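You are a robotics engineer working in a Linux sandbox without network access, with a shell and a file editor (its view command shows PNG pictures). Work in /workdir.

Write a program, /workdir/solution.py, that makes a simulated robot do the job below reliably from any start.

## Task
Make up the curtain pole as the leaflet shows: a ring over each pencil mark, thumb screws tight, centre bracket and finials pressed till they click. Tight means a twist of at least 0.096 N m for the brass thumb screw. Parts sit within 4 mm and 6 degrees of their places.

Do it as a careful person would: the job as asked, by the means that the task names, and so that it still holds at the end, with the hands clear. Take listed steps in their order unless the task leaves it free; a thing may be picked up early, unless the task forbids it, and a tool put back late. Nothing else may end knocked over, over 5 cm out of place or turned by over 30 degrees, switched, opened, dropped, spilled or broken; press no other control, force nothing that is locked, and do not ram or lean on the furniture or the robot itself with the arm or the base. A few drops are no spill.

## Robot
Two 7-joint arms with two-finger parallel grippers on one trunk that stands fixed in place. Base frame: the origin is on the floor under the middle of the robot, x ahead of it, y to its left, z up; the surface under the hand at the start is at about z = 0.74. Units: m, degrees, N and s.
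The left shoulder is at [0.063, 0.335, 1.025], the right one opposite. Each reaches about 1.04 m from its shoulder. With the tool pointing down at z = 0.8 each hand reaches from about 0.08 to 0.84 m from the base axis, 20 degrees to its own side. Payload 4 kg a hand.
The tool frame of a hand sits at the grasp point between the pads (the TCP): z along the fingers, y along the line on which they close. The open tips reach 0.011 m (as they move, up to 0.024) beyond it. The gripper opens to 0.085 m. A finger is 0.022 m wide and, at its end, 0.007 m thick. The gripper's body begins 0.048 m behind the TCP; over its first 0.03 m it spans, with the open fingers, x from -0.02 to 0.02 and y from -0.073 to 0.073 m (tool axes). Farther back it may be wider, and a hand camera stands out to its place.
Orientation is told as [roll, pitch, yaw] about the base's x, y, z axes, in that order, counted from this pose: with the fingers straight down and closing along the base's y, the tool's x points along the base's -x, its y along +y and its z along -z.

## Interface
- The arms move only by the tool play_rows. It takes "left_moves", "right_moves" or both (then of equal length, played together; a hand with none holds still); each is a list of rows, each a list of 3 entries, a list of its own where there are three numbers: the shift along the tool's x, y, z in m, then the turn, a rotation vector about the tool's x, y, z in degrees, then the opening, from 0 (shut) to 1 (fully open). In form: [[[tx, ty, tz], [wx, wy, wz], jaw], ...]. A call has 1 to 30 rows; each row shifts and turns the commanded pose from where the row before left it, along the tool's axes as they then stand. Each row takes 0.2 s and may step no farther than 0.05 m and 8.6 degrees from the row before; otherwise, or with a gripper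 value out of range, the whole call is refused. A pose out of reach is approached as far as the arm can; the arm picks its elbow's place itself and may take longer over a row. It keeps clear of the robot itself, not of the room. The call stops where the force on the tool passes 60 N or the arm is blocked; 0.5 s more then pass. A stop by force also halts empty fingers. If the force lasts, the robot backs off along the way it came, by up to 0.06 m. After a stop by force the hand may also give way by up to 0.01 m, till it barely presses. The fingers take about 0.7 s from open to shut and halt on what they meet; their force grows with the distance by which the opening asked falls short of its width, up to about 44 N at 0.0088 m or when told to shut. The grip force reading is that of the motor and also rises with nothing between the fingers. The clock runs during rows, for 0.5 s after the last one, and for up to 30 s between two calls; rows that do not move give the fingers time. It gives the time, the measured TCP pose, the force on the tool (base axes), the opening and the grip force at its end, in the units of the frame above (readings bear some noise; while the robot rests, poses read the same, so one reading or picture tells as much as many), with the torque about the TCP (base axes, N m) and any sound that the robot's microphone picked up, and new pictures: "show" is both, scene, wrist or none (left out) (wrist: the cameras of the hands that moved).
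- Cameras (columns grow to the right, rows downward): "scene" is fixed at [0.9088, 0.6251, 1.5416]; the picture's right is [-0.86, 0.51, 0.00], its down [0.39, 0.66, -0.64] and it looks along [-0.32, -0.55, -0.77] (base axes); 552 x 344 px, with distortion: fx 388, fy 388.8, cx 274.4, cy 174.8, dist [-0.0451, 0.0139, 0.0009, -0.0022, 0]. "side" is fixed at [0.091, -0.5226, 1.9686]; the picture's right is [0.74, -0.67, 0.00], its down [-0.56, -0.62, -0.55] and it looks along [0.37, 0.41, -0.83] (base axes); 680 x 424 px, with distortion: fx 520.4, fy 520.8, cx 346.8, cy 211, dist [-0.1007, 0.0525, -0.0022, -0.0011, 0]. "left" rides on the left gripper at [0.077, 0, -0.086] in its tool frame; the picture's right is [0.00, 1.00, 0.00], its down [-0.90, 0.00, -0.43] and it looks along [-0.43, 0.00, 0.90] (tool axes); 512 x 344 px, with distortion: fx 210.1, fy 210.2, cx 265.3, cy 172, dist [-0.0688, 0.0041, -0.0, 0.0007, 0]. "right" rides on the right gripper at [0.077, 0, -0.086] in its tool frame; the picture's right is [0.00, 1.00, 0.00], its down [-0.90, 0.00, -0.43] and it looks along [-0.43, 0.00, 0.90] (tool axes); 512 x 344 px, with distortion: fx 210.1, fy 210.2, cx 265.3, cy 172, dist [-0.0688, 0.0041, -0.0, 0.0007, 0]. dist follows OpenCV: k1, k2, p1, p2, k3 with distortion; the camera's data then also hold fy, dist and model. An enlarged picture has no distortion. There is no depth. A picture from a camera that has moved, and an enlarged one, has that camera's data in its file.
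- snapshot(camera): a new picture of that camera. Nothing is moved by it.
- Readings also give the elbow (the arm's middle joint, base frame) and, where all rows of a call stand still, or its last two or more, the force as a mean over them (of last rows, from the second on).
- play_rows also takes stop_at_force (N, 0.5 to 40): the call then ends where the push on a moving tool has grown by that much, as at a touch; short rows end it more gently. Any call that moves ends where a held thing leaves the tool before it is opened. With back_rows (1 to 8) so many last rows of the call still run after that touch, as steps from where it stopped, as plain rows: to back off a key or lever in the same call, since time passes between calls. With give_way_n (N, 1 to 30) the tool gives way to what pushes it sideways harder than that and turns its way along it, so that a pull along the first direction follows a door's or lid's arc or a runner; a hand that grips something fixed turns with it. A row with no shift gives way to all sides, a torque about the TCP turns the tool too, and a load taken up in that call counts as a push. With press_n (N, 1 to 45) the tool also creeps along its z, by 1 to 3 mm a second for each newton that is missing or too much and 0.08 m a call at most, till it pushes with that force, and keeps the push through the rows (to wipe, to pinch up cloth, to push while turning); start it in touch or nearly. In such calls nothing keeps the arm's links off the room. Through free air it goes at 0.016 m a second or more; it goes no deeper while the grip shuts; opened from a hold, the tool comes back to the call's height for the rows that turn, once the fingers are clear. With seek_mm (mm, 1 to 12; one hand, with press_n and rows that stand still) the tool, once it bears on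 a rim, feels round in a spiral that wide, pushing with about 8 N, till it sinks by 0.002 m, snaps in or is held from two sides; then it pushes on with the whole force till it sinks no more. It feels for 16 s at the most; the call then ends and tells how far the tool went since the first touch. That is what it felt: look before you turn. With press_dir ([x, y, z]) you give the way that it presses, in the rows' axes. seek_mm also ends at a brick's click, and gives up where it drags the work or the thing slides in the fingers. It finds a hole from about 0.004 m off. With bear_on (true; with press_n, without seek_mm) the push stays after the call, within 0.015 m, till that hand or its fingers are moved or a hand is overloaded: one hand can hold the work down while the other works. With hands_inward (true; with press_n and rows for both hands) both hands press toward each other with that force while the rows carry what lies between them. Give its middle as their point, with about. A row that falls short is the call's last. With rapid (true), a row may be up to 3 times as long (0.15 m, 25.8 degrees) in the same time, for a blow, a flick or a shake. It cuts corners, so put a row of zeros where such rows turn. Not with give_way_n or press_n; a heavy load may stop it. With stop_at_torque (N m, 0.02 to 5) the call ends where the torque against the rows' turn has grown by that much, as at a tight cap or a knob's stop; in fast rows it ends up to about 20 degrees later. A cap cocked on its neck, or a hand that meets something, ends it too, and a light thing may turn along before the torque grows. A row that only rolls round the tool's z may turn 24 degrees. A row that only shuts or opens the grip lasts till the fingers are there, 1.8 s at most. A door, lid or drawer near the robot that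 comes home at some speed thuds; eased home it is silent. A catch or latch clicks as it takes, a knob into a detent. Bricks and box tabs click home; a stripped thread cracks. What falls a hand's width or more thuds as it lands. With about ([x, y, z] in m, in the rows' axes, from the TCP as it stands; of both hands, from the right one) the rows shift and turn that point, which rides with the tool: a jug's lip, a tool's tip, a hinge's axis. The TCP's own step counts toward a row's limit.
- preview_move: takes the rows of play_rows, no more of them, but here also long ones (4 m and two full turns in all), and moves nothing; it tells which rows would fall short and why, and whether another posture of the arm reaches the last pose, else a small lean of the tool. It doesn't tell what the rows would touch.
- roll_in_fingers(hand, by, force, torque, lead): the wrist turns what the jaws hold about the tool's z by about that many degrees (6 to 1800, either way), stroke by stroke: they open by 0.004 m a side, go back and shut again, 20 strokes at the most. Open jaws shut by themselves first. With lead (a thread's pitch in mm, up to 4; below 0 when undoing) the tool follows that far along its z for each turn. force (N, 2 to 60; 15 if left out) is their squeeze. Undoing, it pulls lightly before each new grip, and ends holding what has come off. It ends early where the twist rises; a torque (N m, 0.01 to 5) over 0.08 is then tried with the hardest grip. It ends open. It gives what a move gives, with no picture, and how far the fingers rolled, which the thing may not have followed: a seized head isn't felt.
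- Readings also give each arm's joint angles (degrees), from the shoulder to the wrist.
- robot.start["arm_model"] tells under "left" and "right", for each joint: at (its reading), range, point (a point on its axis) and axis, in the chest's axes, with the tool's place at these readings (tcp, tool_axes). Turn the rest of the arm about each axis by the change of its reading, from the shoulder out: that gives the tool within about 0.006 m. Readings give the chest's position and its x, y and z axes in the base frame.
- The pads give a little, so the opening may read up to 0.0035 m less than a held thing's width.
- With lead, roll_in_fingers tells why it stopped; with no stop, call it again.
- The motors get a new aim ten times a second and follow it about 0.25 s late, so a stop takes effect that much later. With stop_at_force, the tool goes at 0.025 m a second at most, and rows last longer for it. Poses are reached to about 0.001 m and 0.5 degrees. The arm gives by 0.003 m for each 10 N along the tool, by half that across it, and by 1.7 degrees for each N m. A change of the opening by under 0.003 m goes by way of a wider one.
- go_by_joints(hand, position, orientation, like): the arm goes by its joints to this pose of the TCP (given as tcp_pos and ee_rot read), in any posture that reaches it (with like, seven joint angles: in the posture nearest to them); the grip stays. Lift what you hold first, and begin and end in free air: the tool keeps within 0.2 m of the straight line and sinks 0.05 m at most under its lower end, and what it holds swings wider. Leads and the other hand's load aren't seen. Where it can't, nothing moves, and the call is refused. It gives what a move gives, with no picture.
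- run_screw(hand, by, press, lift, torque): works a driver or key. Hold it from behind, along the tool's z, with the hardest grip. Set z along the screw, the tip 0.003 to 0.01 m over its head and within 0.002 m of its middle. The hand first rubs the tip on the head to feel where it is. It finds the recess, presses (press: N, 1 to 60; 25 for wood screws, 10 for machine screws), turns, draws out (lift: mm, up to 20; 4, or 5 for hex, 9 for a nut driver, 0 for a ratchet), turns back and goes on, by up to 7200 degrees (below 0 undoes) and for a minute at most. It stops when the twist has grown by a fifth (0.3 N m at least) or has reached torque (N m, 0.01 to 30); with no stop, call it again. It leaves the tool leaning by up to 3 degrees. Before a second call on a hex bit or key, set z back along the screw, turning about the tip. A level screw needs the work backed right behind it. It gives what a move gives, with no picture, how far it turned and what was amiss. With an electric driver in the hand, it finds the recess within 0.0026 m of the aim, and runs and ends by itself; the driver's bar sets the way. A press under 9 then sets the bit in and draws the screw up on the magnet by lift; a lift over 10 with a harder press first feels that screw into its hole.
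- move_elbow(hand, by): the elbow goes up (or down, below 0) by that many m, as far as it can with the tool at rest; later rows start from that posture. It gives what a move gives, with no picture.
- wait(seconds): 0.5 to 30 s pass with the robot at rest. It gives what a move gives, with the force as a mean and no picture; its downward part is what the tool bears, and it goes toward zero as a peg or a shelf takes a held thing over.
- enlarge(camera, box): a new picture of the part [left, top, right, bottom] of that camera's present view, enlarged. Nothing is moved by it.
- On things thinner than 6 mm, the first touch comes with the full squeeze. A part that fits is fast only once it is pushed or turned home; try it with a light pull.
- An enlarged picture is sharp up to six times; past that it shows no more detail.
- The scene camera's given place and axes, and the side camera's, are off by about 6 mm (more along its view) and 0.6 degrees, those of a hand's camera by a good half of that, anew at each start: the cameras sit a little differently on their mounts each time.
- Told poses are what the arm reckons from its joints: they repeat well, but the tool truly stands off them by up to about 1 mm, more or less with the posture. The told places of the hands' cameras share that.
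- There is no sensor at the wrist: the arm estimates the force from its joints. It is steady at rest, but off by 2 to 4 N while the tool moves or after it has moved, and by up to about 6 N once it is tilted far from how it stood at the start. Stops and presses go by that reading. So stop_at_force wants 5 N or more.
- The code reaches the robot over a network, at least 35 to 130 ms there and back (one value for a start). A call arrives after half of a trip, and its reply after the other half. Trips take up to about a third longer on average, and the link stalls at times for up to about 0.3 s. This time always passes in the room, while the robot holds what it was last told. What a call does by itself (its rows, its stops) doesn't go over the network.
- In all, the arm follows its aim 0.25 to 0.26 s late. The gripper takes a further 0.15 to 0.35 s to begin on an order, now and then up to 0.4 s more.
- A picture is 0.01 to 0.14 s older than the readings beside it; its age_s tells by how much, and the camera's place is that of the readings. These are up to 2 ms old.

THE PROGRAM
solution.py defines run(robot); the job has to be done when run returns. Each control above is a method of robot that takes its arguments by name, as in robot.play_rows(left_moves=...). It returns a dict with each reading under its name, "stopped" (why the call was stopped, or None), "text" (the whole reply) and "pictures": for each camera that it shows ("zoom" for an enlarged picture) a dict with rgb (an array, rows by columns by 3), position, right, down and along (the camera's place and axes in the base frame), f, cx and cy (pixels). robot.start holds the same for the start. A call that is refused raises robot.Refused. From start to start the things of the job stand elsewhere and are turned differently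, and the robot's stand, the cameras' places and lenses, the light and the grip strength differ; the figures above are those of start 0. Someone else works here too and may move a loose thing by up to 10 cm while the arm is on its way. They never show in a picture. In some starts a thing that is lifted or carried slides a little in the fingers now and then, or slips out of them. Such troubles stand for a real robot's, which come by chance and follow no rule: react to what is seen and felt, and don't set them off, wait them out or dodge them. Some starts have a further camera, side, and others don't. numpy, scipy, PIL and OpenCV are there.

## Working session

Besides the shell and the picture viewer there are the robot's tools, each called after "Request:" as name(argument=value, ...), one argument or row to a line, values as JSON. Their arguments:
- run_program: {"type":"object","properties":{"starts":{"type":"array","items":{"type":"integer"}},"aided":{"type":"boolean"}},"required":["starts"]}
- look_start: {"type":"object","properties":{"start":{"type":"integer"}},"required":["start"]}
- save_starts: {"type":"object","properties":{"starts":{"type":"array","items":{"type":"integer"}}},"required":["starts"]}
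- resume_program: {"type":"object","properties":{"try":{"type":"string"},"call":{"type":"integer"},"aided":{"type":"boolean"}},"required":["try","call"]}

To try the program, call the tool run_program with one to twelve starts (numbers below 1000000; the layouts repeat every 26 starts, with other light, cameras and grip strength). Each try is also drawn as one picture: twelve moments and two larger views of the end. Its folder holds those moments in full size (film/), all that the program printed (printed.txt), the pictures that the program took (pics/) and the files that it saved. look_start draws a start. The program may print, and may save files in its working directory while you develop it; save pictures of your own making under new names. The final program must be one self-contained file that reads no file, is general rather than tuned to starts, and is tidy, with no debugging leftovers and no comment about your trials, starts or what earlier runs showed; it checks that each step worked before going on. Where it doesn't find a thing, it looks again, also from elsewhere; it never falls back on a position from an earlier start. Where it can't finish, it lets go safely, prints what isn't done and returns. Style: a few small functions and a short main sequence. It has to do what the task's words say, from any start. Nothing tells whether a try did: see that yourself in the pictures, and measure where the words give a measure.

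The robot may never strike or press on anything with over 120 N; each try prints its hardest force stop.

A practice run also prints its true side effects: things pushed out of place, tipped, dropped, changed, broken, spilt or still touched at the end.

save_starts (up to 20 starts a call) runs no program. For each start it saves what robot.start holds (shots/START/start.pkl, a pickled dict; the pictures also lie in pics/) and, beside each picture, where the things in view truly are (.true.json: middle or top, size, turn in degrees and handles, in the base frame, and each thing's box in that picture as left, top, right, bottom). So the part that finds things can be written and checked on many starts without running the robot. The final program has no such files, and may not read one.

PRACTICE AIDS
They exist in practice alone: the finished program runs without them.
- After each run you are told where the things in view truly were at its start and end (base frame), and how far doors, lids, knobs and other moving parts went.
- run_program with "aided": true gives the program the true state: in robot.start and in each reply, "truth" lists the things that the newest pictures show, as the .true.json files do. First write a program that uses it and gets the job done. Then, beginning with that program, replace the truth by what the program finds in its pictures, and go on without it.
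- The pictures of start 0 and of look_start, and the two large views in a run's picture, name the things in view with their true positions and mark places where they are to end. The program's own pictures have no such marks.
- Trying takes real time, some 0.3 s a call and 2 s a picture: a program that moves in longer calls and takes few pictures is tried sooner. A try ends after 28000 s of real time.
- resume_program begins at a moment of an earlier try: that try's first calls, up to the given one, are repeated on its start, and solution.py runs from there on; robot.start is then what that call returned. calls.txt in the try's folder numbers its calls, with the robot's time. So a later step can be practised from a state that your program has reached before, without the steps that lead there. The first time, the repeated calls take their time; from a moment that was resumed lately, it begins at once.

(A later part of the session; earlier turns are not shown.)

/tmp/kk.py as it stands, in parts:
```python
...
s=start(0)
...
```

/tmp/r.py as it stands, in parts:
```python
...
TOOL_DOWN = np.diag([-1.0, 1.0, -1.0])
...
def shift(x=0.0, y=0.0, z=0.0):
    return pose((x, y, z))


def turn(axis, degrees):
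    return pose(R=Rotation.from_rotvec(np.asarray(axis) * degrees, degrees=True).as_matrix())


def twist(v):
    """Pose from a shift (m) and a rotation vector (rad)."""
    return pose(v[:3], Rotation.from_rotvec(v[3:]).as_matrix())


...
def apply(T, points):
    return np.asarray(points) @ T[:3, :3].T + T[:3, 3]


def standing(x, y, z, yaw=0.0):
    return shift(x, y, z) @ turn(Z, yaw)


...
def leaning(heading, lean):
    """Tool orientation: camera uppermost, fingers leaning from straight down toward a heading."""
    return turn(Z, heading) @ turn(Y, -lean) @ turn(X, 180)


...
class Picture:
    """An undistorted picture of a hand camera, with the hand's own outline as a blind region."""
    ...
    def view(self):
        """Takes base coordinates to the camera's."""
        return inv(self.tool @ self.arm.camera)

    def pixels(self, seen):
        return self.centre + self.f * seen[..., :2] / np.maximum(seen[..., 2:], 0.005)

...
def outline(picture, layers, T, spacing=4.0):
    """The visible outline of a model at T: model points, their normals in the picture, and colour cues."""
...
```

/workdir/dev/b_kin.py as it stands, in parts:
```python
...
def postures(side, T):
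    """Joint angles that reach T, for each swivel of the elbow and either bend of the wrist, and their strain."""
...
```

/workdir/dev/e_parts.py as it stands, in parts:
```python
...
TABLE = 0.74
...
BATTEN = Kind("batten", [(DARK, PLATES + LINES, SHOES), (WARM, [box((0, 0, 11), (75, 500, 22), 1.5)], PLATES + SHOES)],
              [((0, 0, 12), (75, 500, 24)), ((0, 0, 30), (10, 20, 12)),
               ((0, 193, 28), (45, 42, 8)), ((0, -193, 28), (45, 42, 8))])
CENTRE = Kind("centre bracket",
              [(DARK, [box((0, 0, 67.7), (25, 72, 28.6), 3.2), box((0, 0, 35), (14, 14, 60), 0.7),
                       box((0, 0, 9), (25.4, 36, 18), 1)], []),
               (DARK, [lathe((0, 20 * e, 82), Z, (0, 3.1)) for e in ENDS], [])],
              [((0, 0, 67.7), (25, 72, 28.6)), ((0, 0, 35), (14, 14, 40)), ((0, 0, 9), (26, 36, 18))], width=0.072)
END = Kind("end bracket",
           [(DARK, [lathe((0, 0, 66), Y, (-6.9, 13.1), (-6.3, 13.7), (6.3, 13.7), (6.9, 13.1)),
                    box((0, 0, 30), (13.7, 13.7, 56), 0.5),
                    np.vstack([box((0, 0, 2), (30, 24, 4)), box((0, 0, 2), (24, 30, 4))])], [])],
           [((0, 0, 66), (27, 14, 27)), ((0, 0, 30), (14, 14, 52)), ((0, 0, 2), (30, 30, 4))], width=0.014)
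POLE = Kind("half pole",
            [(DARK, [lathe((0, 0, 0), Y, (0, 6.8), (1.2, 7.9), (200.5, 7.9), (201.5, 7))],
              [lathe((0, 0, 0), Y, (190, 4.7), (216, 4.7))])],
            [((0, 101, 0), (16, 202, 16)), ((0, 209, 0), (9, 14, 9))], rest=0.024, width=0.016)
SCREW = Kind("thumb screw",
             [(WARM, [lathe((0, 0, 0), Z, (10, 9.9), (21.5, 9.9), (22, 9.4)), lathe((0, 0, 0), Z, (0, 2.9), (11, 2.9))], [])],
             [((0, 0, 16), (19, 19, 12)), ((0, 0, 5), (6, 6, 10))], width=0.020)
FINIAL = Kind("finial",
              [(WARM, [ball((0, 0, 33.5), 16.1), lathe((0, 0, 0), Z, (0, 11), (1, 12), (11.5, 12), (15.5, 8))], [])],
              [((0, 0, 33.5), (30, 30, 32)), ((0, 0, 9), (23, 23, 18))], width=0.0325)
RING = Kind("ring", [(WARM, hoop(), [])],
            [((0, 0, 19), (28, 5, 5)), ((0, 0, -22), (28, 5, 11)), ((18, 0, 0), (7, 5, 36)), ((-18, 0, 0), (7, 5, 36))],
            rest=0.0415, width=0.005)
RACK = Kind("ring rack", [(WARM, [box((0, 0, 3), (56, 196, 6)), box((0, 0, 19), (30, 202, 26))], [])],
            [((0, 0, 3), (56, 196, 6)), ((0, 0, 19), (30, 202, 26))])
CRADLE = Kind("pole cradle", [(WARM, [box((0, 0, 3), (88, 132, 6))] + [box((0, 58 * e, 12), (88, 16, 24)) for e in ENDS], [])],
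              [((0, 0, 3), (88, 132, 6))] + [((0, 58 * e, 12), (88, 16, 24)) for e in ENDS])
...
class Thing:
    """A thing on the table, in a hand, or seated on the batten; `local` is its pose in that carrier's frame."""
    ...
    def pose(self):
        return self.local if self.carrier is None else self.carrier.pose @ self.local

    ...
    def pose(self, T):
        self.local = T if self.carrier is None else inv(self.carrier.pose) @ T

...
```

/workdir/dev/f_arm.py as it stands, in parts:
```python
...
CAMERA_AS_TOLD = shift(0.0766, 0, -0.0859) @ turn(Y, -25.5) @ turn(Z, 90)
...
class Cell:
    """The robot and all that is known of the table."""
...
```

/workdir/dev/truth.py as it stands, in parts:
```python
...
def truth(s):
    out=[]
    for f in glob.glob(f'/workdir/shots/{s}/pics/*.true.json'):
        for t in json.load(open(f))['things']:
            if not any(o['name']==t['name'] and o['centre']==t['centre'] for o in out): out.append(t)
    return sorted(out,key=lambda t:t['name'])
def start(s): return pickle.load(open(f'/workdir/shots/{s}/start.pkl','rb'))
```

```bash
cd /workdir; cat dev/e_parts.py dev/f_arm.py
```

```text
# ---------------------------------------------------------------- the parts
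# Frames: brackets, rings and poles have y along the pole; screws and finials stand on their origin, z up;
# the batten has its origin on the table under its middle and x away from the robot. Sizes are in mm.

TABLE = 0.74
PLATE_TOP, POLE_AXIS, BLOCK_TOP = 0.024, 0.090, 0.106
MARKS = (0.064, 0.108, 0.152)
RING_RADIUS, RING_WIRE, POLE_RADIUS = 0.019, 0.0025, 0.008


class Kind:
    """What a sort of thing looks like (layers of cue, solids, solids that only hide) and the room it takes."""

    def __init__(self, name, layers, room, rest=0.0, width=0.0):
        self.name, self.layers, self.rest, self.width = name, layers, rest, width
        self.room = np.array(room, float) / 1000
        self.solids = [solid for _, solids, _ in layers for solid in solids]
        self.balls = np.vstack([self._fill(*b) for b in self.room])

    @staticmethod
    def _fill(centre, size):
        radius = min(size.min() / 2, 0.008)
        spans = [np.linspace(radius - s / 2, s / 2 - radius, int(np.ceil(s / radius / 2))) for s in size]
        return [np.r_[centre + p, radius] for p in itertools.product(*spans)]


def hoop(pieces=20):
    a = np.linspace(0, 2 * np.pi, pieces + 1)
    beads = [ball(1000 * RING_RADIUS * np.array([np.sin(t), 0, np.cos(t)]), 1000 * RING_WIRE, 60) for t in a]
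    return [np.vstack(pair) for pair in zip(beads, beads[1:])]


ENDS = (1, -1)
PLATES = [box((0, 0, 23), (48, 52, 2))] + [box((0, 212 * e, 23), (52, 76, 2)) for e in ENDS]
SHOES = [box((0, 193 * e, 28), (45, 42, 8)) for e in ENDS]
LINES = [box((0, 1000 * y * e, 22), (68, 2, 0.2)) for y in MARKS for e in ENDS]
BATTEN = Kind("batten", [(DARK, PLATES + LINES, SHOES), (WARM, [box((0, 0, 11), (75, 500, 22), 1.5)], PLATES + SHOES)],
              [((0, 0, 12), (75, 500, 24)), ((0, 0, 30), (10, 20, 12)),
               ((0, 193, 28), (45, 42, 8)), ((0, -193, 28), (45, 42, 8))])
CENTRE = Kind("centre bracket",
              [(DARK, [box((0, 0, 67.7), (25, 72, 28.6), 3.2), box((0, 0, 35), (14, 14, 60), 0.7),
                       box((0, 0, 9), (25.4, 36, 18), 1)], []),
               (DARK, [lathe((0, 20 * e, 82), Z, (0, 3.1)) for e in ENDS], [])],
              [((0, 0, 67.7), (25, 72, 28.6)), ((0, 0, 35), (14, 14, 40)), ((0, 0, 9), (26, 36, 18))], width=0.072)
END = Kind("end bracket",
           [(DARK, [lathe((0, 0, 66), Y, (-6.9, 13.1), (-6.3, 13.7), (6.3, 13.7), (6.9, 13.1)),
                    box((0, 0, 30), (13.7, 13.7, 56), 0.5),
                    np.vstack([box((0, 0, 2), (30, 24, 4)), box((0, 0, 2), (24, 30, 4))])], [])],
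           [((0, 0, 66), (27, 14, 27)), ((0, 0, 30), (14, 14, 52)), ((0, 0, 2), (30, 30, 4))], width=0.014)
POLE = Kind("half pole",
            [(DARK, [lathe((0, 0, 0), Y, (0, 6.8), (1.2, 7.9), (200.5, 7.9), (201.5, 7))],
              [lathe((0, 0, 0), Y, (190, 4.7), (216, 4.7))])],
            [((0, 101, 0), (16, 202, 16)), ((0, 209, 0), (9, 14, 9))], rest=0.024, width=0.016)
SCREW = Kind("thumb screw",
             [(WARM, [lathe((0, 0, 0), Z, (10, 9.9), (21.5, 9.9), (22, 9.4)), lathe((0, 0, 0), Z, (0, 2.9), (11, 2.9))], [])],
             [((0, 0, 16), (19, 19, 12)), ((0, 0, 5), (6, 6, 10))], width=0.020)
FINIAL = Kind("finial",
              [(WARM, [ball((0, 0, 33.5), 16.1), lathe((0, 0, 0), Z, (0, 11), (1, 12), (11.5, 12), (15.5, 8))], [])],
              [((0, 0, 33.5), (30, 30, 32)), ((0, 0, 9), (23, 23, 18))], width=0.0325)
RING = Kind("ring", [(WARM, hoop(), [])],
            [((0, 0, 19), (28, 5, 5)), ((0, 0, -22), (28, 5, 11)), ((18, 0, 0), (7, 5, 36)), ((-18, 0, 0), (7, 5, 36))],
            rest=0.0415, width=0.005)
RACK = Kind("ring rack", [(WARM, [box((0, 0, 3), (56, 196, 6)), box((0, 0, 19), (30, 202, 26))], [])],
            [((0, 0, 3), (56, 196, 6)), ((0, 0, 19), (30, 202, 26))])
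CRADLE = Kind("pole cradle", [(WARM, [box((0, 0, 3), (88, 132, 6))] + [box((0, 58 * e, 12), (88, 16, 24)) for e in ENDS], [])],
              [((0, 0, 3), (88, 132, 6))] + [((0, 58 * e, 12), (88, 16, 24)) for e in ENDS])
BLOCK = Kind("screw block", [(WARM, [box((0, 0, 9), (44, 100, 18))], [])], [((0, 0, 9), (44, 100, 18))])


class Thing:
    """A thing on the table, in a hand, or seated on the batten; `local` is its pose in that carrier's frame."""

    def __init__(self, kind, T):
        self.kind, self.carrier, self.local = kind, None, T

    @property
    def pose(self):
        return self.local if self.carrier is None else self.carrier.pose @ self.local

    @pose.setter
    def pose(self, T):
        self.local = T if self.carrier is None else inv(self.carrier.pose) @ T

    def ride(self, carrier):
        T = self.pose
        self.carrier = carrier
        self.pose = T


# ---------------------------------------------------------------- the room and the arms

CAMERA_AS_TOLD = shift(0.0766, 0, -0.0859) @ turn(Y, -25.5) @ turn(Z, 90)
FULL_GAP = 0.085


class Trouble(Exception):
    """A step did not work out."""


def moved_balls(T, balls):
    """Balls carried by each of the poses T."""
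    T = np.reshape(T, (-1, 4, 4))
    centres = np.einsum("nij,mj->nmi", T[:, :3, :3], balls[:, :3]) + T[:, None, :3, 3]
    return np.c_[centres.reshape(-1, 3), np.tile(balls[:, 3], len(T))]


def link_balls(side, joints):
    elbow, wrist, _ = forward(side, np.atleast_2d(joints))
    points = [SHOULDERS[side] + s * (elbow - SHOULDERS[side]) for s in np.linspace(0.4, 1, 5)]
    points = np.vstack(points + [elbow + s * (wrist - elbow) for s in np.linspace(0.2, 1, 5)])
    return np.c_[points, np.full(len(points), 0.058)]


def crowding(gaps):
    """A cost for passing this close to things; infinite where something would be touched."""
    return np.inf if gaps.min() < 0.0015 else np.sum((np.clip(0.012 - gaps, 0, None) / 0.005) ** 2)


class Cell:
    """The robot and all that is known of the table."""

    def __init__(self, robot):
        self.robot, self.reply = robot, dict(robot.start)
        self.arms = {side: Arm(self, side) for side in OUTWARD}
        self.things, self.batten = [], None
        self.front, self.right, self.left = 0.45, -0.48, 0.48
        self.heard = ""

    def call(self, control, **arguments):
        reply = getattr(self.robot, control)(**arguments)
        self.reply.update(reply)
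        self.heard += " ".join(line for line in reply["text"].splitlines() if "sound" in line or "heard" in line)
        return reply

    def loose(self, kind):
        return [t for t in self.things if t.kind is kind and t.carrier is None]

    def seated(self, kind=None):
        return [t for t in self.things if t.carrier is self.batten and kind in (None, t.kind)]

    def keep_out(self):
        """The table, the space past its ends, and the space behind the work, where the leaflet stands."""
        boxes = [(shift(self.front + 0.5, 0, TABLE - 0.1), (1, 3, 0.2)),
                 (shift(0.5, self.left + 0.58, 1), (3, 1, 3)), (shift(0.5, self.right - 0.65, 1), (3, 1, 3))]
        if self.batten is None:
            return boxes + [(shift(1, 0, TABLE), (1.1, 3, 0.24)), (shift(1.35, 0, 1), (1, 3, 1))]
        places = apply(inv(self.batten.pose), [t.pose[:3, 3] for t in self.things if t.carrier is None])
        rear = places[np.abs(places[:, 1]) < 0.38, 0].max() + 0.07
        return boxes + [(self.batten.pose @ shift(rear) @ turn(Y, 15) @ shift(0.15, 0, 0.18), (0.3, 0.7, 0.4))]

    def obstacles(self, ignore=()):
        boxes = self.keep_out() + [(t.pose @ pose(centre), size) for t in self.things
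                                   if t not in ignore and not isinstance(t.carrier, Arm) for centre, size in t.kind.room]
        return np.array([inv(T) for T, _ in boxes]), np.array([size for _, size in boxes]) / 2


def gaps_to(obstacles, balls):
    """The least distance from the balls to each box."""
    frames, halves = obstacles
    gaps = np.full(len(frames), 1.0)
    low, high = balls[:, :3].min(0), balls[:, :3].max(0)
    middle = np.abs(frames[:, :3, :3] @ ((low + high) / 2) + frames[:, :3, 3]) - halves
    near = (middle < np.abs(frames[:, :3, :3]) @ ((high - low) / 2) + 0.08).all(1)
    out = np.abs(balls[:, :3] @ np.swapaxes(frames[near, :3, :3], 1, 2) + frames[near, None, :3, 3]) - halves[near, None]
    distance = np.linalg.norm(np.maximum(out, 0), axis=2) + np.minimum(out.max(2), 0) - balls[:, 3]
    gaps[near] = distance.min(1)
    return gaps


def along_path(poses, step=0.015):
    path = [poses[0]]
    for A, B in zip(poses, poses[1:]):
        distance, degrees = apart(A, B)
        count = int(max(distance / step, degrees / 10)) + 1
        path += [between(A, B, (k + 1) / count) for k in range(count)]


class Arm:
    def __init__(self, cell, side):
        self.cell, self.side, self.out = cell, side, OUTWARD[side]
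        self.camera = CAMERA_AS_TOLD
        self.aim, self.opening = self.pose, FULL_GAP

    def read(self, name):
        return np.array(self.cell.reply[f"{self.side}_{name}"])

    @property
    def pose(self):
        return pose(self.read("tcp_pos"), Rotation.from_euler("xyz", self.read("ee_rot"), degrees=True).as_matrix() @ TOOL_DOWN)

    @property
    def gap(self):
        return float(self.read("finger_gap"))

    @property
    def other(self):
        return self.cell.arms["right" if self.side == "left" else "left"]

    @property
    def load(self):
        return next((t for t in self.cell.things if t.carrier is self), None)

    @property
    def rest(self):
        return shift(0.55, 0.36 * self.out, 1.15) @ leaning(0, 35)

    def balls(self):
        balls = hand_balls(self.gap)
        return np.vstack([balls, moved_balls(self.load.local, self.load.kind.balls)]) if self.load else balls

    # planning

    def strains(self, poses):
        """Postures for the first pose, and how hard it is to go on from each through the other poses."""
        joints, strain = map(np.array, zip(*[postures(self.side, T) for T in poses]))
        wrist_roll = np.abs(np.diff(joints[..., 4], axis=0)).max(0, initial=0)
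        return joints[0], strain.max(0) + np.minimum(wrist_roll / 90, 1.5) ** 2

    def cost(self, poses, opening, obstacles):
        """How hard it is for the hand to pass through these poses in straight lines."""
        joints, strain = self.strains(poses)
        for k in np.argsort(strain)[:8]:
            if np.isfinite(strain[k]) and gaps_to(obstacles, link_balls(self.side, joints[k])).min() > 0.005:
                return strain[k] + crowding(gaps_to(obstacles, moved_balls(along_path(poses), hand_balls(opening))))
        return np.inf

    def swings_clear(self, start, end, obstacles):
        """Whether the arm touches nothing on the straight way between two sets of joint angles."""
        joints = np.linspace(start, end, int(np.abs(end - start).max() / 4) + 3)
        tools = forward(self.side, joints)[2]
        other = self.other
        others = np.vstack([link_balls(other.side, other.read("joint angles")), moved_balls(other.pose, other.balls()[::3])])
        balls = self.balls()
        ends = min(gaps_to(obstacles, moved_balls(T, balls)).min() for T in tools[[0, -1]])
        balls = np.vstack([moved_balls(tools, balls[::2]), moved_balls(tools, balls[-20:]), link_balls(self.side, joints)])
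        big = balls[balls[:, 3] > 0.006]
        between_arms = np.linalg.norm(big[:, None, :3] - others[:, :3], axis=2) - big[:, None, 3] - others[:, 3]
        return gaps_to(obstacles, balls).min() > min(0.02, ends - 0.002) and between_arms.min() > 0.02

    def route(self, poses):
        """Stops, each a pose and its joint angles, on a clear way to the first of these poses."""
        obstacles = self.cell.obstacles()
        now, goal = self.read("joint angles"), poses[0]
        over_here, over_goal = (shift(-0.03, 0, max(0.04, 0.99 - T[2, 3])) @ T for T in (self.pose, goal))
        for stops in ([], [over_goal], [over_here], [over_here, over_goal], [self.rest, over_goal],
                      [over_here, self.rest, over_goal]):
            joints, strain = self.strains(poses)
            for k in np.argsort(strain + np.abs(joints - now).max(1) / 100)[:8]:
                if np.isinf(strain[k]) or gaps_to(obstacles, link_balls(self.side, joints[k])).min() < 0.005:
                    continue
                legs = [(goal, joints[k])]
                for T in stops[::-1]:
                    choices, hardship = postures(self.side, T)
                    hardship = hardship + np.abs(choices - (now if T is over_here else legs[0][1])).max(1) / 30
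                    legs.insert(0, (T, choices[hardship.argmin()] if np.isfinite(hardship.min()) else None))
                chain = [now] + [q for _, q in legs]
                if all(q is not None for q in chain) and all(self.swings_clear(a, b, obstacles) for a, b in zip(chain, chain[1:])):
                    return legs
        return None

    # moving

    def travel(self, *poses):
        """Go through free air to the first pose, in a posture that suits the others too."""
        legs = self.route(poses)
        if legs is None and apart(self.other.pose, self.other.rest)[0] > 0.02 and poses[0] is not self.rest:
            self.other.park()
            legs = self.route(poses)
        if legs is None:
            raise Trouble(f"the {self.side} arm has no clear way")
        for T, joints in legs:
            orientation = Rotation.from_matrix(T[:3, :3] @ TOOL_DOWN).as_euler("xyz", degrees=True)
            try:
                reply = self.cell.call("go_by_joints", hand=self.side, position=T[:3, 3].tolist(),
                                       orientation=orientation.tolist(), like=joints.tolist())
            except self.cell.robot.Refused as refusal:
                raise Trouble(f"the {self.side} arm cannot go there: {refusal}")
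            self.aim = self.pose if reply["stopped"] else T
            if reply["stopped"]:
                raise Trouble(reply["stopped"])

    def park(self):
        if apart(self.pose, self.rest)[0] > 0.02:
            self.travel(self.rest)

    def rows(self, poses, speed, spin):
        rows = []
        for A, B in zip([self.aim] + list(poses), poses):
            distance, degrees = apart(A, B)
            count = int(max(distance / speed, degrees / spin) / 0.2) + 1
            for k in range(count):
                step = inv(between(A, B, k / count)) @ between(A, B, (k + 1) / count)
                rows.append([step[:3, 3].tolist(), rotvec(step).tolist(), self.opening / FULL_GAP])
        return rows

    def play(self, rows, **options):
        return self.cell.call("play_rows", **{f"{self.side}_moves": rows}, **options)["stopped"]

    def move(self, *poses, speed=0.12, spin=40, **options):
        """Straight lines through these poses; gives the reason if the move was stopped."""
        rows = self.rows(poses, speed, spin)
        for first in range(0, len(rows), 30):
            stopped = self.play(rows[first:first + 30], **options)
            if stopped:
                self.aim = self.pose
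                return stopped
        self.aim = poses[-1]
        return None

    def go(self, *poses, **options):
        stopped = self.move(*poses, **options)
        if stopped or apart(self.pose, poses[-1])[0] > 0.005:
            raise Trouble(stopped or f"the {self.side} hand fell short")

    def settle(self, T, within=0.0004):
        """Go to T and trim the aim until the measured pose agrees."""
        self.go(T, speed=0.05)
        for _ in range(3):
            distance, degrees = apart(self.pose, T)
            if distance < within and degrees < 0.35:
                break
            self.move(between(self.aim, self.aim @ inv(self.pose) @ T, 0.8))

    def open_to(self, opening):
        self.opening = float(np.clip(opening, 0, FULL_GAP))
        self.play([[[0, 0, 0], [0, 0, 0], self.opening / FULL_GAP]])

    def press(self, direction, newtons, rows=5, **options):
        """Creep along a direction (base axes) until the push is this hard."""
        still = [[[0, 0, 0], [0, 0, 0], self.opening / FULL_GAP]] * rows
        stopped = self.play(still, press_n=newtons, press_dir=(self.pose[:3, :3].T @ direction).tolist(), **options)
        self.aim = self.pose
        return stopped

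    # looking

    def picture(self, frame):
        reply = self.cell.call("enlarge", camera=self.side, box=[int(v) for v in frame])
        return Picture(reply["pictures"]["zoom"], self)

    def look(self, points, margin=0.01):
        """An enlarged picture that takes in these points (base frame)."""
        lens = self.cell.robot.start["pictures"][self.side]
        size = np.array(lens["rgb"].shape[1::-1])
        seen = apply(inv(self.pose @ self.camera), np.atleast_2d(points))
        seen[:, 2] = np.maximum(seen[:, 2], 0.03)
        ray = np.clip(np.vstack([(seen[:, :2] + m) / seen[:, 2:] for m in (-margin, margin)]), -1.5, 1.5)
        uv = (lens["cx"], lens["cy"]) + lens["f"] * ray * (1 + lens["dist"][0] * np.sum(ray ** 2, 1, keepdims=True))
        uv = np.clip(uv, 0, size)
        span = size * max(1 / 6, (np.ptp(uv, axis=0) / size).max())
        corner = np.clip((uv.min(0) + uv.max(0) - span) / 2, 0, size - span)
        return self.picture(np.r_[corner, corner + span])


def viewpoint(target, heading, lean, distance):
    """The tool pose that puts the target in the middle of the hand camera's picture."""
    camera = pose(R=(leaning(heading, lean) @ CAMERA_AS_TOLD)[:3, :3])
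    return pose(target) @ camera @ shift(z=-distance) @ inv(CAMERA_AS_TOLD)
```

```bash
cd /workdir; cat dev/z_dev.py dev/m_survey.py dev/y_off.py dev/truth.py dev/mont.py; nproc; free -g
```

```text
# ---- development aids
import pickle, sys, time, traceback, base64, zlib, builtins
np.set_printoptions(precision=4, suppress=True, linewidth=190)
LOG = open('log.txt', 'w', buffering=1)
def log(*a): builtins.print(*a, file=LOG)
class Dev: calls = 0; pics = 0; tag = ''; cell = None; t0 = time.time()
_call = Cell.call
def _logged(self, control, **k):
    Dev.cell = self
    r = _call(self, control, **k); Dev.calls += 1
    if control != 'enlarge':
        h = k.get('hand') or ('left' if 'left_moves' in k else 'right')
        extra = {a: b for a, b in r.items() if a not in KNOWN and 'allow' not in a}
        opts = {a: np.round(b, 2).tolist() if not isinstance(b, bool) else b for a, b in k.items() if 'moves' not in a and a not in ('hand', 'position', 'orientation', 'like')}
        log(f"  #{Dev.calls} {r.get('time_s')} {control[:5]} {h[0]} n={len(k.get(h + '_moves', []))} {opts or ''}", r.get(h + '_tcp_pos'), r.get(h + '_ee_rot'), 'F', r.get(h + '_wrist_force'), 'M', r.get(h + '_ft_torque'), 'g', r.get(h + '_finger_gap'), r.get(h + '_grip_force'),
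            np.round(r.get(h + '_joint angles')).astype(int).tolist() if control[:2] == 'go' else '', r['stopped'] or '', extra or '')
    return r
Cell.call = _logged
KNOWN = {'stopped', 'text', 'time_s', 'pictures', 'truth', 'chest position', 'chest axes'} | {f'{h}_{n}' for h in ('left', 'right') for n in ('tcp_pos', 'ee_rot', 'wrist_force', 'ft_torque', 'finger_gap', 'grip_force', 'joint angles', 'elbow')}
_pinit = Picture.__init__
def _pic(self, data, arm):
    _pinit(self, data, arm); Dev.pics += 1
    self.name = f'p{Dev.calls + 0:04d}'
    things = [(t.kind.name, t.pose, 'hand' if isinstance(t.carrier, Arm) else 'batten' if t.carrier else None) for t in arm.cell.things]
    d = dict(data, side=arm.side, gap=arm.gap, camera=arm.camera, things=things, T=arm.pose, q=arm.read('joint angles'), other_q=arm.other.read('joint angles'), other_T=arm.other.pose, truth=arm.cell.reply.get('truth'))
    d['rgb'] = cv2.imencode('.png', data['rgb'])[1]
    pickle.dump(d, open(self.name + '.pkl', 'wb'))
Picture.__init__ = _pic
_fit = fit
FITS = []
def fit(pictures, layers, T, spread, *a, **k):
    r = _fit(pictures, layers, T, spread, *a, **k)
    D = inv(T) @ r[0]
    name = next((n for n, v in globals().items() if isinstance(v, Kind) and v.layers is layers), 'mix')
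    log(f"    fit {name} {[p.name for p in pictures][:3]} d={np.round(D[:3, 3] * 1000, 2)} r={np.round(rotvec(D), 2)} q={r[1]:.2f} n={r[2]} at {r[0][:3, 3]}")
    FITS.append(([p.name for p in pictures], name, layers if name == 'mix' else None, r[0]))
    return r
def scene(cell, name, P=None, size=0.15, cam='scene'):
    lens = cell.robot.start['pictures'].get(cam) or START_LENS[cam]
    c = np.array([lens['right'], lens['down'], lens['along']]) @ (np.array(P) - lens['position']); u = np.array([lens['cx'], lens['cy']]) + lens['f'] * c[:2] / c[2]; w = size / c[2] * lens['f'] / 2
    H, W = lens['rgb'].shape[:2]
    r = cell.call('enlarge', camera=cam, box=[int(max(0, u[0] - 1.6 * w)), int(max(0, u[1] - w)), int(min(W, u[0] + 1.6 * w)), int(min(H, u[1] + w))])
    cv2.imwrite(name + '.png', r['pictures']['zoom']['rgb'][..., ::-1])
def truth(cell, *names):
    r = cell.call('snapshot', camera='side'); t = r.get('truth') or []
    log('TRUTH', [(x['name'], x['centre'], x['yaw'], x['tilt']) for x in t if any(n in x['name'] for n in names)])
def save_state(cell, name):
    ix = {id(t): i for i, t in enumerate(cell.things)}
    st = dict(things=[(t.kind.name, t.local, t.carrier.side if isinstance(t.carrier, Arm) else ix.get(id(t.carrier))) for t in cell.things],
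              arms={s: {k: v for k, v in a.__dict__.items() if k != 'cell'} for s, a in cell.arms.items()},
              cell={k: v for k, v in cell.__dict__.items() if k not in ('robot', 'reply', 'arms', 'things', 'batten')}, calls=Dev.calls,
              lens={c: {k: (v if k != 'rgb' else np.zeros(v.shape[:2] + (0,))) for k, v in p.items()} for c, p in cell.robot.start['pictures'].items()})
    pickle.dump(st, open(f'state_{name}.pkl', 'wb')); log('STATE', name, 'call', Dev.calls, 'time', cell.reply['time_s'], 'real', round(time.time() - Dev.t0))
def load_state(robot, text):
    st = pickle.loads(zlib.decompress(base64.b64decode(text)))
    robot.start['pictures'] = st['lens']
    cell = Cell(robot); K = {v.name: v for v in globals().values() if isinstance(v, Kind)}
    cell.things = [Thing(K[n], T) for n, T, c in st['things']]
    for t, (n, T, c) in zip(cell.things, st['things']): t.carrier = cell.arms[c] if isinstance(c, str) else None if c is None else cell.things[c]
    cell.batten = next(t for t in cell.things if t.kind is BATTEN)
    for s, a in st['arms'].items(): cell.arms[s].__dict__.update(a)
    cell.__dict__.update(st['cell']); Dev.calls = st['calls']
    return cell
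def guarded(body):
    def run(robot):
        try: body(robot)
        except Exception: log(traceback.format_exc()); builtins.print(traceback.format_exc()[-600:])
        pickle.dump(FITS, open('fits.pkl', 'wb')); log('END real', round(time.time() - Dev.t0), 'calls', Dev.calls, 'pics', Dev.pics)
    return run
def survey_pictures(arm):
    pictures=[]
    for y,heading,lean in ((0.33,0,38),(0.22,-45,52),(0.12,30,48)):
        arm.travel(viewpoint((0.58,y*arm.out,TABLE),heading*arm.out,lean,0.42))
        pictures+=[arm.picture(f) for f in ((0,20,280,208),(232,20,512,208))]
    return pictures
@guarded
def run(robot):
    cell=Cell(robot)
    log(robot.enlarge(camera='left',box=[0,0,100,100]).keys())
    for a in cell.arms.values(): a.park()
    for a in cell.arms.values():
        survey_pictures(a); a.park()
import pickle,sys,types
np.set_printoptions(precision=4,suppress=True,linewidth=170)
CAMERA_AS_TOLD=shift(0.077,0,-0.086)@pose(R=np.array([[0,1,0],[-0.9033,0,-0.429],[-0.429,0,0.9033]]).T)
CAMERA_AS_TOLD[:3,:3]=Rotation.from_matrix(CAMERA_AS_TOLD[:3,:3]).as_matrix()
def fake(): return types.SimpleNamespace(camera=CAMERA_AS_TOLD.copy(),gap=0.085)
def load(f,arm):
    d=pickle.load(open(f,'rb')); arm.gap=d.get('gap',0.085); p=Picture(d,arm); p.name=f.split('/')[-1]; p.d=d; return p
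def draw(p,items,scale=2,blind=True,gamma=0.7):
    im=cv2.resize((255*(p.rgb/255)**gamma).astype('u1'),None,fx=scale,fy=scale,interpolation=cv2.INTER_CUBIC)
    if blind:
        cs,_=cv2.findContours(p.blind,cv2.RETR_LIST,cv2.CHAIN_APPROX_NONE); cv2.drawContours(im,[c*scale for c in cs],-1,(0,128,255),1)
    for layers,T in items:
        pts,n,c=outline(p,layers,T)
        for u in p.pixels(apply(p.view@T,pts)): cv2.circle(im,tuple(np.round(((u+0.5)*scale-0.5)*16).astype(int)),12,(0,255,0),-1,cv2.LINE_AA,4)
    cv2.putText(im,getattr(p,'name',''),(4,14),0,0.5,(255,0,255),1)
    return im
def sheet(ims,cols=2,out='/workdir/pics/m.png'):
    h=max(i.shape[0] for i in ims);w=max(i.shape[1] for i in ims)
    M=np.zeros((h*((len(ims)+cols-1)//cols),w*cols,3),'u1')
    for k,i in enumerate(ims): M[k//cols*h:k//cols*h+i.shape[0],k%cols*w:k%cols*w+i.shape[1]]=i
    cv2.imwrite(out,M[...,::-1])
import json,glob,pickle
def truth(s):
    out=[]
    for f in glob.glob(f'/workdir/shots/{s}/pics/*.true.json'):
        for t in json.load(open(f))['things']:
            if not any(o['name']==t['name'] and o['centre']==t['centre'] for o in out): out.append(t)
    return sorted(out,key=lambda t:t['name'])
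def start(s): return pickle.load(open(f'/workdir/shots/{s}/start.pkl','rb'))
import sys
from PIL import Image, ImageDraw
import numpy as np
def mont(files,out,cols=3,gamma=0.7,rot=0,scale=1.0):
    ims=[Image.open(f).convert('RGB') for f in files]
    ims=[i.resize((int(i.size[0]*scale),int(i.size[1]*scale)),Image.LANCZOS) for i in ims]
    w=max(i.size[0] for i in ims);h=max(i.size[1] for i in ims)
    M=Image.new('RGB',(cols*w,((len(ims)+cols-1)//cols)*h))
    for k,(i,f) in enumerate(zip(ims,files)):
        i=Image.fromarray((255*(np.array(i)/255.)**gamma).astype(np.uint8)).rotate(rot)
        ImageDraw.Draw(i).text((3,3),f.split('/')[-1],fill=(255,0,255))
        M.paste(i,((k%cols)*w,(k//cols)*h))
    M.save(out)
if __name__=='__main__':
    import argparse
    a=argparse.ArgumentParser();a.add_argument('f',nargs='+');a.add_argument('-c',type=int,default=3);a.add_argument('-g',type=float,default=0.7);a.add_argument('-r',type=int,default=0);a.add_argument('-s',type=float,default=1);a.add_argument('-o',default='/workdir/pics/m.png')
    a=a.parse_args(); mont(a.f,a.o,a.c,a.g,a.r,a.s)
2
               total        used        free      shared  buff/cache   available
Mem:               3           0           3           0           0           3
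Swap:              0           0           0
```

View /workdir/start0/pics/000_scene.png

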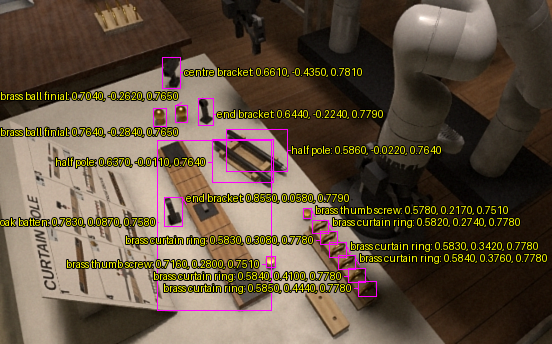

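```bash
cd /workdir; python3 - <<'E'
import sys; sys.path.insert(0,'dev')
from truth import *
for t in truth(0): print({k:v for k,v in t.items() if k!='box'})
print(start(0).keys())
E
ls runs; ls runs/009_start0 | head -50; ls pics; cat dev/y_shape.py
```

```text
{'name': 'brass ball finial', 'centre': [0.704, -0.262, 0.765], 'size': [0.033, 0.033, 0.05], 'yaw': -95.0, 'tilt': 0, 'foot_top_z': [0.74, 0.789]}
{'name': 'brass ball finial', 'centre': [0.764, -0.284, 0.765], 'size': [0.033, 0.033, 0.05], 'yaw': 104.0, 'tilt': 0, 'foot_top_z': [0.74, 0.789]}
{'name': 'brass curtain ring', 'centre': [0.585, 0.444, 0.778], 'size': [0.005, 0.043, 0.049], 'yaw': -91.0, 'tilt': 0, 'foot_top_z': [0.754, 0.803]}
{'name': 'brass curtain ring', 'centre': [0.584, 0.41, 0.778], 'size': [0.005, 0.043, 0.049], 'yaw': -91.0, 'tilt': 0, 'foot_top_z': [0.754, 0.803]}
{'name': 'brass curtain ring', 'centre': [0.584, 0.376, 0.778], 'size': [0.005, 0.043, 0.049], 'yaw': -91.0, 'tilt': 0, 'foot_top_z': [0.754, 0.803]}
{'name': 'brass curtain ring', 'centre': [0.583, 0.342, 0.778], 'size': [0.005, 0.043, 0.049], 'yaw': -91.0, 'tilt': 0, 'foot_top_z': [0.754, 0.803]}
{'name': 'brass curtain ring', 'centre': [0.583, 0.308, 0.778], 'size': [0.005, 0.043, 0.049], 'yaw': -91.0, 'tilt': 0, 'foot_top_z': [0.754, 0.803]}
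{'name': 'brass curtain ring', 'centre': [0.582, 0.274, 0.778], 'size': [0.005, 0.043, 0.049], 'yaw': -91.0, 'tilt': 0, 'foot_top_z': [0.754, 0.803]}
{'name': 'brass thumb screw', 'centre': [0.578, 0.217, 0.751], 'size': [0.02, 0.02, 0.022], 'yaw': 67.0, 'tilt': 0, 'foot_top_z': [0.74, 0.763]}
{'name': 'brass thumb screw', 'centre': [0.716, 0.28, 0.751], 'size': [0.02, 0.02, 0.022], 'yaw': 172.0, 'tilt': 0, 'foot_top_z': [0.74, 0.763]}
{'name': 'centre bracket', 'centre': [0.661, -0.435, 0.781], 'size': [0.072, 0.026, 0.082], 'yaw': -133.0, 'tilt': 0, 'foot_top_z': [0.74, 0.822]}
{'name': 'end bracket', 'centre': [0.855, 0.058, 0.779], 'size': [0.03, 0.03, 0.079], 'yaw': -6.0, 'tilt': 0, 'foot_top_z': [0.74, 0.819]}
{'name': 'end bracket', 'centre': [0.644, -0.224, 0.779], 'size': [0.03, 0.03, 0.079], 'yaw': 24.0, 'tilt': 0, 'foot_top_z': [0.74, 0.819]}
{'name': 'half pole', 'centre': [0.586, -0.022, 0.764], 'size': [0.016, 0.016, 0.216], 'yaw': -162.0, 'tilt': 90, 'foot_top_z': [0.755, 0.773]}
{'name': 'half pole', 'centre': [0.637, -0.011, 0.764], 'size': [0.016, 0.016, 0.216], 'yaw': -162.0, 'tilt': 90, 'foot_top_z': [0.755, 0.773]}
{'name': 'oak batten', 'centre': [0.783, 0.087, 0.758], 'size': [0.5, 0.075, 0.036], 'yaw': -91.0, 'tilt': 0, 'foot_top_z': [0.74, 0.776]}
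dict_keys(['stopped', 'text', 'time_s', 'left_tcp_pos', 'left_ee_rot', 'left_wrist_force', 'left_ft_torque', 'left_finger_gap', 'left_grip_force', 'left_joint angles', 'left_elbow', 'right_tcp_pos', 'right_ee_rot', 'right_wrist_force', 'right_ft_torque', 'right_finger_gap', 'right_grip_force', 'right_joint angles', 'right_elbow', 'chest position', 'chest axes', 'pictures', 'arm_model'])
003_start0
004_start0
005_start0
006_start0
007_start0
008_start0
009_start0
009_start21
010_start0
010_start13
010_start20
010_start3
010_start6
010_start8
Lmid.pkl
Lmid.png
Lnarrow.pkl
Lnarrow.png
Lopenw.pkl
Lopenw.png
Lshoe0.pkl
Lshoe0.png
Lshut.pkl
Lshut.png
Lshutw.pkl
Lshutw.png
Lten0.pkl
Lten0.png
Lten0_0.pkl
Lten0_0.png
Lten0_1.pkl
Lten0_1.png
Lten1.pkl
Lten1.png
Lten1_0.pkl
Lten1_0.png
Lten1_1.pkl
Lten1_1.png
Lten2.pkl
Lten2.png
Lten2_0.pkl
Lten2_0.png
Lten2_1.pkl
Lten2_1.png
Lten3.pkl
Lten3.png
Lten3_0.pkl
Lten3_0.png
Lten3_1.pkl
Lten3_1.png
Lten4.pkl
Lten4.png
Lten4_0.pkl
Lten4_0.png
Lten4_1.pkl
Lten4_1.png
Lwide.pkl
Lwide.png
Rten0.pkl
Rten0.png
Rten0_0.pkl
Rten0_0.png
Rten0_1.pkl
Rten0_1.png
leaf.png
m.png
m2.png
from scipy.optimize import least_squares
def hull_dist(p,solid,M,pts):
    seen=apply(M,solid); uv=p.pixels(seen)
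    ring=cv2.convexHull(uv.astype('f4'),returnPoints=False)[:,0]; a=uv[ring]; st=np.roll(a,-1,0)-a
    ok=np.linalg.norm(st,axis=1)>1e-3
    n=unit(st[ok,::-1]*(1,-1)); d=(pts@n.T-np.sum(a[ok]*n,1)).max(1)
    return d*seen[:,2].mean()/p.f*1000
def shapefit(pics,model,par,free,T0,arms=(),perpic=0.0,reaches=(0.006,0.003,0.0015,0.001),pose_spread=(5,5,1,0.01,0.01,3)):
    par=dict(par); base=[a.camera.copy() for a in arms]
    nf=len(free); na=6*len(arms); npp=6*len(pics) if perpic else 0
    x=np.r_[[par[k] for k in free],np.zeros(6+na+npp)]; x0=x.copy()
    sc=np.r_[[1e-3]*3,[np.pi/180]*3]
    sig=np.r_[[5.]*nf,pose_spread,[3,3,3,.35,.35,.35]*len(arms),([perpic]*3+[perpic*0.15]*3)*(npp//6)]
    def unpack(x):
        par.update(zip(free,x[:nf]))
        for i,a in enumerate(arms): a.camera=base[i]@twist(x[nf+6+6*i:nf+12+6*i]*sc)
        T=T0@twist(x[nf:nf+6]*sc)
        Ts=[T@twist(x[nf+6+na+6*i:nf+12+na+6*i]*sc) if perpic else T for i in range(len(pics))]
        return model(**par),T,Ts
    for reach in reaches:
        layers,T,Ts=unpack(x); data=[]
        for pi,p in enumerate(pics):
            for li,(cue,solids,hid) in enumerate(layers):
                for si,s in enumerate(solids):
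                    P,n,e,_=match(p,[(cue,[s],[o for o in solids if o is not s]+hid)],Ts[pi],reach)
                    if len(e): data.append((pi,li,si,e[::2]))
        def res(x):
            layers,T,Ts=unpack(x)
            r=np.concatenate([hull_dist(pics[pi],layers[li][1][si],pics[pi].view@Ts[pi],e) for pi,li,si,e in data])
            k=max(reach*300,0.25)
            return np.r_[np.sign(r)*np.sqrt(np.log1p((r/k)**2))*0.7,(x-x0)/sig]
        for it in range(4):
            r=res(x); J=np.column_stack([(res(x+1e-3*e)-r)/1e-3 for e in np.eye(len(x))]); x=x-np.linalg.lstsq(J,r,rcond=None)[0]*0.8
    layers,T,Ts=unpack(x)
    r=np.concatenate([hull_dist(pics[pi],layers[li][1][si],pics[pi].view@Ts[pi],e) for pi,li,si,e in data])
    print({k:round(float(par[k]),2) for k in free},'\n pose',T[:3,3],round(yaw_of(T),2),'mount',x[nf+6:nf+6+na].round(2),'med|r|',np.median(np.abs(r)).round(3),len(r))
    if perpic: print(x[nf+6+na:].reshape(-1,6).std(0))
    return layers,T,Ts
```

```bash
cd /workdir/dev; cat > y_mock.py <<'E'
import sys,pickle,types,time
sys.path.insert(0,'/workdir/dev')
from truth import truth as true_things, start as start_of
np.set_printoptions(precision=4,suppress=True,linewidth=170)
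class Mock:
    class Refused(Exception): pass
    def __init__(s,n):
        s.start=start_of(n); s.r={k:v for k,v in s.start.items() if k!='pictures'}; s.T={}; s.trace=[]
    def _set(s,h,T,q):
        s.r[h+'_tcp_pos']=T[:3,3].tolist(); s.r[h+'_ee_rot']=Rotation.from_matrix(T[:3,:3]@TOOL_DOWN).as_euler('xyz',degrees=True).tolist(); s.r[h+'_joint angles']=list(q)
    def _get(s,h): return pose(s.r[h+'_tcp_pos'],Rotation.from_euler('xyz',s.r[h+'_ee_rot'],degrees=True).as_matrix()@TOOL_DOWN)
    def go_by_joints(s,hand,position,orientation,like):
        T=pose(position,Rotation.from_euler('xyz',orientation,degrees=True).as_matrix()@TOOL_DOWN); s._set(hand,T,like); s.trace.append((hand,np.round(position,2).tolist(),np.round(like).astype(int).tolist()))
        return dict(s.r,stopped=None,text='')
    def play_rows(s,left_moves=None,right_moves=None,**k):
        for h,rows in (('left',left_moves),('right',right_moves)):
            if not rows: continue
            T=s._get(h); q=np.array(s.r[h+'_joint angles'])
            for t,w,j in rows:
                T=T@twist(np.r_[t,np.radians(w)]); J,st=postures(h,T); c=np.abs(J-q).max(1)+np.where(np.isinf(st),30,st); q=J[c.argmin()]
            s._set(h,T,q); s.r[h+'_finger_gap']=rows[-1][2]*0.085
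        return dict(s.r,stopped=None,text='')
KINDS={'oak batten':BATTEN,'centre bracket':CENTRE,'end bracket':END,'half pole':POLE,'brass thumb screw':SCREW,'brass ball finial':FINIAL,'brass curtain ring':RING}
def from_truth(tt):
    things=[]
    for t in tt:
        k=KINDS.get(t['name']); x,y,z=t['centre']
        if k is None: continue
        if k is BATTEN: T=standing(x,y,TABLE,(t['yaw']+180)%180-90)
        elif k is POLE: T=standing(x,y,TABLE+k.rest,(t['yaw']+90)%180-90)
        elif k is RING: T=standing(x,y,TABLE+k.rest,(t['yaw']+180)%180-90)
        elif k is SCREW and t['tilt']>150: T=standing(x,y,TABLE+0.022)@turn(X,180)
        else: T=standing(x,y,TABLE,t['yaw']+90)
        things.append(Thing(k,T))
    poles=sorted([t for t in things if t.kind is POLE],key=lambda t:t.pose[0,3]); rings=[t for t in things if t.kind is RING]
    if len(poles)==2:
        T=poles[0].pose.copy(); T[:3,3]=(poles[0].pose[:3,3]+poles[1].pose[:3,3])/2; T[2,3]=TABLE; things.append(Thing(CRADLE,T))
        poles[0].pose=poles[0].pose@shift(y=-0.108); poles[1].pose=poles[1].pose@turn(Z,180)@shift(y=-0.108)
    if len(rings)==6:
        T=rings[0].pose.copy(); T[:3,3]=np.mean([r.pose[:3,3] for r in rings],0); T[2,3]=TABLE; things.append(Thing(RACK,T))
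    return things
def mock_cell(n):
    cell=Cell(Mock(n)); cell.things=from_truth(true_things(n)); cell.batten=next(t for t in cell.things if t.kind is BATTEN)
    cell.front=0.5; ys=[t.pose[1,3] for t in cell.things]; cell.left=max(0.42,max(ys)+0.04); cell.right=min(-0.54,min(ys)-0.04)
    return cell
E
cat > off.sh <<'E'
#!/bin/bash
# usage: off.sh script.py [extra files]  -- runs script after the library
cd /workdir/dev; s=$1; shift
cat [a-k]_*.py y_mock.py y_draw.py $s > /tmp/off_$$.py; python3 /tmp/off_$$.py "$@"
E
chmod +x off.sh
cat > y_draw.py <<'E'
def fake(): return types.SimpleNamespace(camera=CAMERA_AS_TOLD.copy(),gap=0.085)
def load(f,arm=None):
    d=pickle.load(open(f,'rb'))
    if d['rgb'].ndim<3: d['rgb']=cv2.imdecode(d['rgb'],1)
    if arm is None:
        arm=fake(); arm.camera=d.get('camera',arm.camera)
    arm.gap=d.get('gap',0.085); p=Picture(d,arm); p.name=f.split('/')[-1]; p.d=d; return p
def draw(p,items=(),scale=1,blind=False,gamma=0.7,dot=8):
    im=cv2.resize((255*(p.rgb/255)**gamma).astype('u1'),None,fx=scale,fy=scale,interpolation=cv2.INTER_CUBIC)
    if blind:
        cs,_=cv2.findContours(p.blind,cv2.RETR_LIST,cv2.CHAIN_APPROX_NONE); cv2.drawContours(im,[(c*scale).astype(int) for c in cs],-1,(0,128,255),1)
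    for layers,T in items:
        pts,n,c=outline(p,layers,T,6.0)
        for u in p.pixels(apply(p.view@T,pts)): cv2.circle(im,tuple(np.round(((u+0.5)*scale-0.5)*16).astype(int)),dot,(0,255,0),-1,cv2.LINE_AA,4)
    cv2.putText(im,getattr(p,'name',''),(4,14),0,0.5,(255,0,255),1)
    return im
def sheet(ims,cols=2,out='/workdir/pics/m.png'):
    h=max(i.shape[0] for i in ims);w=max(i.shape[1] for i in ims)
    M=np.zeros((h*((len(ims)+cols-1)//cols),w*cols,3),'u1')
    for k,i in enumerate(ims): M[k//cols*h:k//cols*h+i.shape[0],k%cols*w:k%cols*w+i.shape[1]]=i
    cv2.imwrite(out,M[...,::-1])
E
cat > /tmp/t1.py <<'E'
for P,h,l in [((0.55,0.36,1.15),0,35),((0.62,0.36,1.05),0,25),((0.65,0.36,1.05),0,35),((0.65,0.36,1.08),0,30),((0.6,0.36,1.02),0,15),((0.62,0.30,1.05),-20,30),((0.68,0.33,1.05),0,35),((0.66,0.15,1.05),-45,45),((0.66,0.05,1.05),-30,35),((0.66,0.1,1.05),10,35),((0.68,0.3,1.05),30,40),((0.7,0.2,1.05),-70,45),((0.72,0.05,1.05),-70,40),((0.72,0.2,1.05),60,40)]:
    T=shift(*P)@leaning(h,l); J,s=postures('left',T); k=s.argmin(); C=T@CAMERA_AS_TOLD
    hit=C[:3,3]+C[:3,2]*(TABLE-C[2,3])/C[2,2]
    print(P,h,l,J[k].round(),s[k].round(2),'cam',C[:3,3].round(2),'hit',hit[:2].round(2))
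A=[]
for n in range(26):
    c=mock_cell(n)
    for t in c.things: A.append((t.kind.name,*t.pose[:2,3]))
for k in set(a[0] for a in A):
    P=np.array([a[1:] for a in A if a[0]==k]); print(k,len(P),P.min(0),P.max(0))
E
./off.sh /tmp/t1.py; ls ../runs/010_start0; cat ../runs/010_start0/log.txt | head -20
```

```text
(0.55, 0.36, 1.15) 0 35 [-89.   6. -91.  97.   9.  48.  -4.] 0.01 cam [0.56 0.36 1.26] hit [0.65 0.36]
(0.62, 0.36, 1.05) 0 25 [-22.  19. -25.  89.  11.  48.  -6.] 0.01 cam [0.65 0.36 1.16] hit [0.65 0.36]
(0.65, 0.36, 1.05) 0 35 [-24.  19. -27.  96.  14.  33.  -8.] 0.01 cam [0.66 0.36 1.16] hit [0.73 0.36]
(0.65, 0.36, 1.08) 0 30 [-21.  19. -25.  86.  11.  47.  -5.] 0.01 cam [0.67 0.36 1.19] hit [0.71 0.36]
(0.6, 0.36, 1.02) 0 15 [-18.  24. -21.  85.  10.  58.  -5.] 0.01 cam [0.65 0.36 1.12] hit [0.58 0.36]
(0.62, 0.3, 1.05) -20 30 [-23.  18. -27.  94.  -2.  41.  21.] 0.01 cam [0.64 0.29 1.16] hit [0.67 0.28]
(0.68, 0.33, 1.05) 0 35 [-16.  22. -23.  91.  18.  35. -14.] 0.01 cam [0.69 0.33 1.16] hit [0.76 0.33]
(0.66, 0.15, 1.05) -45 45 [-12.  24. -22.  94. -36.  32.  65.] 0.01 cam [0.66 0.15 1.16] hit [0.76 0.05]
(0.66, 0.05, 1.05) -30 35 [ 11.  27. -19.  82.  10.  37.  -2.] 0.01 cam [0.67 0.04 1.16] hit [0.73 0.01]
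(0.66, 0.1, 1.05) 10 35 [ 20.  29. -18.  79.  42.  54. -64.] 0.01 cam [0.67 0.1  1.16] hit [0.74 0.11]
(0.68, 0.3, 1.05) 30 40 [  3.  26. -20.  88.  52.  51. -77.] 0.01 cam [0.68 0.3  1.17] hit [0.78 0.36]
(0.7, 0.2, 1.05) -70 45 [-15.  40. -14.  66. -37.  67.  87.] 0.01 cam [0.7  0.21 1.16] hit [0.75 0.06]
(0.72, 0.05, 1.05) -70 40 [  3.  44. -13.  55. -28.  63.  67.] 0.01 cam [0.72 0.05 1.17] hit [ 0.76 -0.06]
(0.72, 0.2, 1.05) 60 40 [ 24.  50. -12.  41.  49.  91. -93.] 0.01 cam [0.72 0.2  1.17] hit [0.78 0.3 ]
centre bracket 26 [ 0.548 -0.63 ] [ 0.885 -0.152]
batten 26 [ 0.722 -0.227] [0.888 0.087]
ring 156 [0.554 0.016] [0.673 0.444]
pole cradle 26 [ 0.58   -0.2025] [0.7235 0.0685]
ring rack 26 [0.5605 0.0995] [0.6668 0.359 ]
finial 52 [ 0.532 -0.517] [0.857 0.055]
end bracket 52 [ 0.527 -0.698] [0.855 0.135]
thumb screw 52 [ 0.521 -0.049] [0.822 0.531]
half pole 52 [ 0.5465 -0.3089] [0.7604 0.1674]
calls.txt
film
film.png
fits.pkl
log.txt
p0004.pkl
p0005.pkl
pics
printed.txt
solution.py
dict_keys(['stopped', 'text', '2.53 times; it has an f, cx and cy of its own', 'pictures'])
  #1 8.4 go_by l n=0  [0.5501, 0.3602, 1.1505] [-0.1, 34.9, 179.9] F [1.6, 3.0, -1.2] M [-0.22, 0.41, -0.17] g 0.085 0.2 [2, 0, 8, 97, -4, 48, 8]  
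  #2 15.9 go_by r n=0  [0.5498, -0.3603, 1.1502] [0.0, 35.1, -179.9] F [0.2, -0.8, -0.9] M [0.03, -0.22, -0.28] g 0.085 0.1 [-13, 0, -8, 97, -5, 47, 8]  
  #3 21.7 go_by l n=0  [0.4819, 0.3297, 1.0358] [0.2, 37.8, -179.9] F [0.7, 2.5, -1.5] M [-0.21, 0.2, -0.15] g 0.085 0.1 [-96, 15, -107, 125, 43, 27, -40]  
Traceback (most recent call last):
  File "solution.py", line 789, in run
    try: body(robot)
         ~~~~^^^^^^^
  File "solution.py", line 805, in run
    survey_pictures(a); a.park()
    ~~~~~~~~~~~~~~~^^^
  File "solution.py", line 796, in survey_pictures
    arm.travel(viewpoint((0.58,y*arm.out,TABLE),heading*arm.out,lean,0.42))
    ~~~~~~~~~~^^^^^^^^^^^^^^^^^^^^^^^^^^^^^^^^^^^^^^^^^^^^^^^^^^^^^^^^^^^^^
  File "solution.py", line 633, in travel
    raise Trouble(f"the {self.side} arm has no clear way")
<run_path>.Trouble: the left arm has no clear way

END real 20 calls 5 pics 2
```

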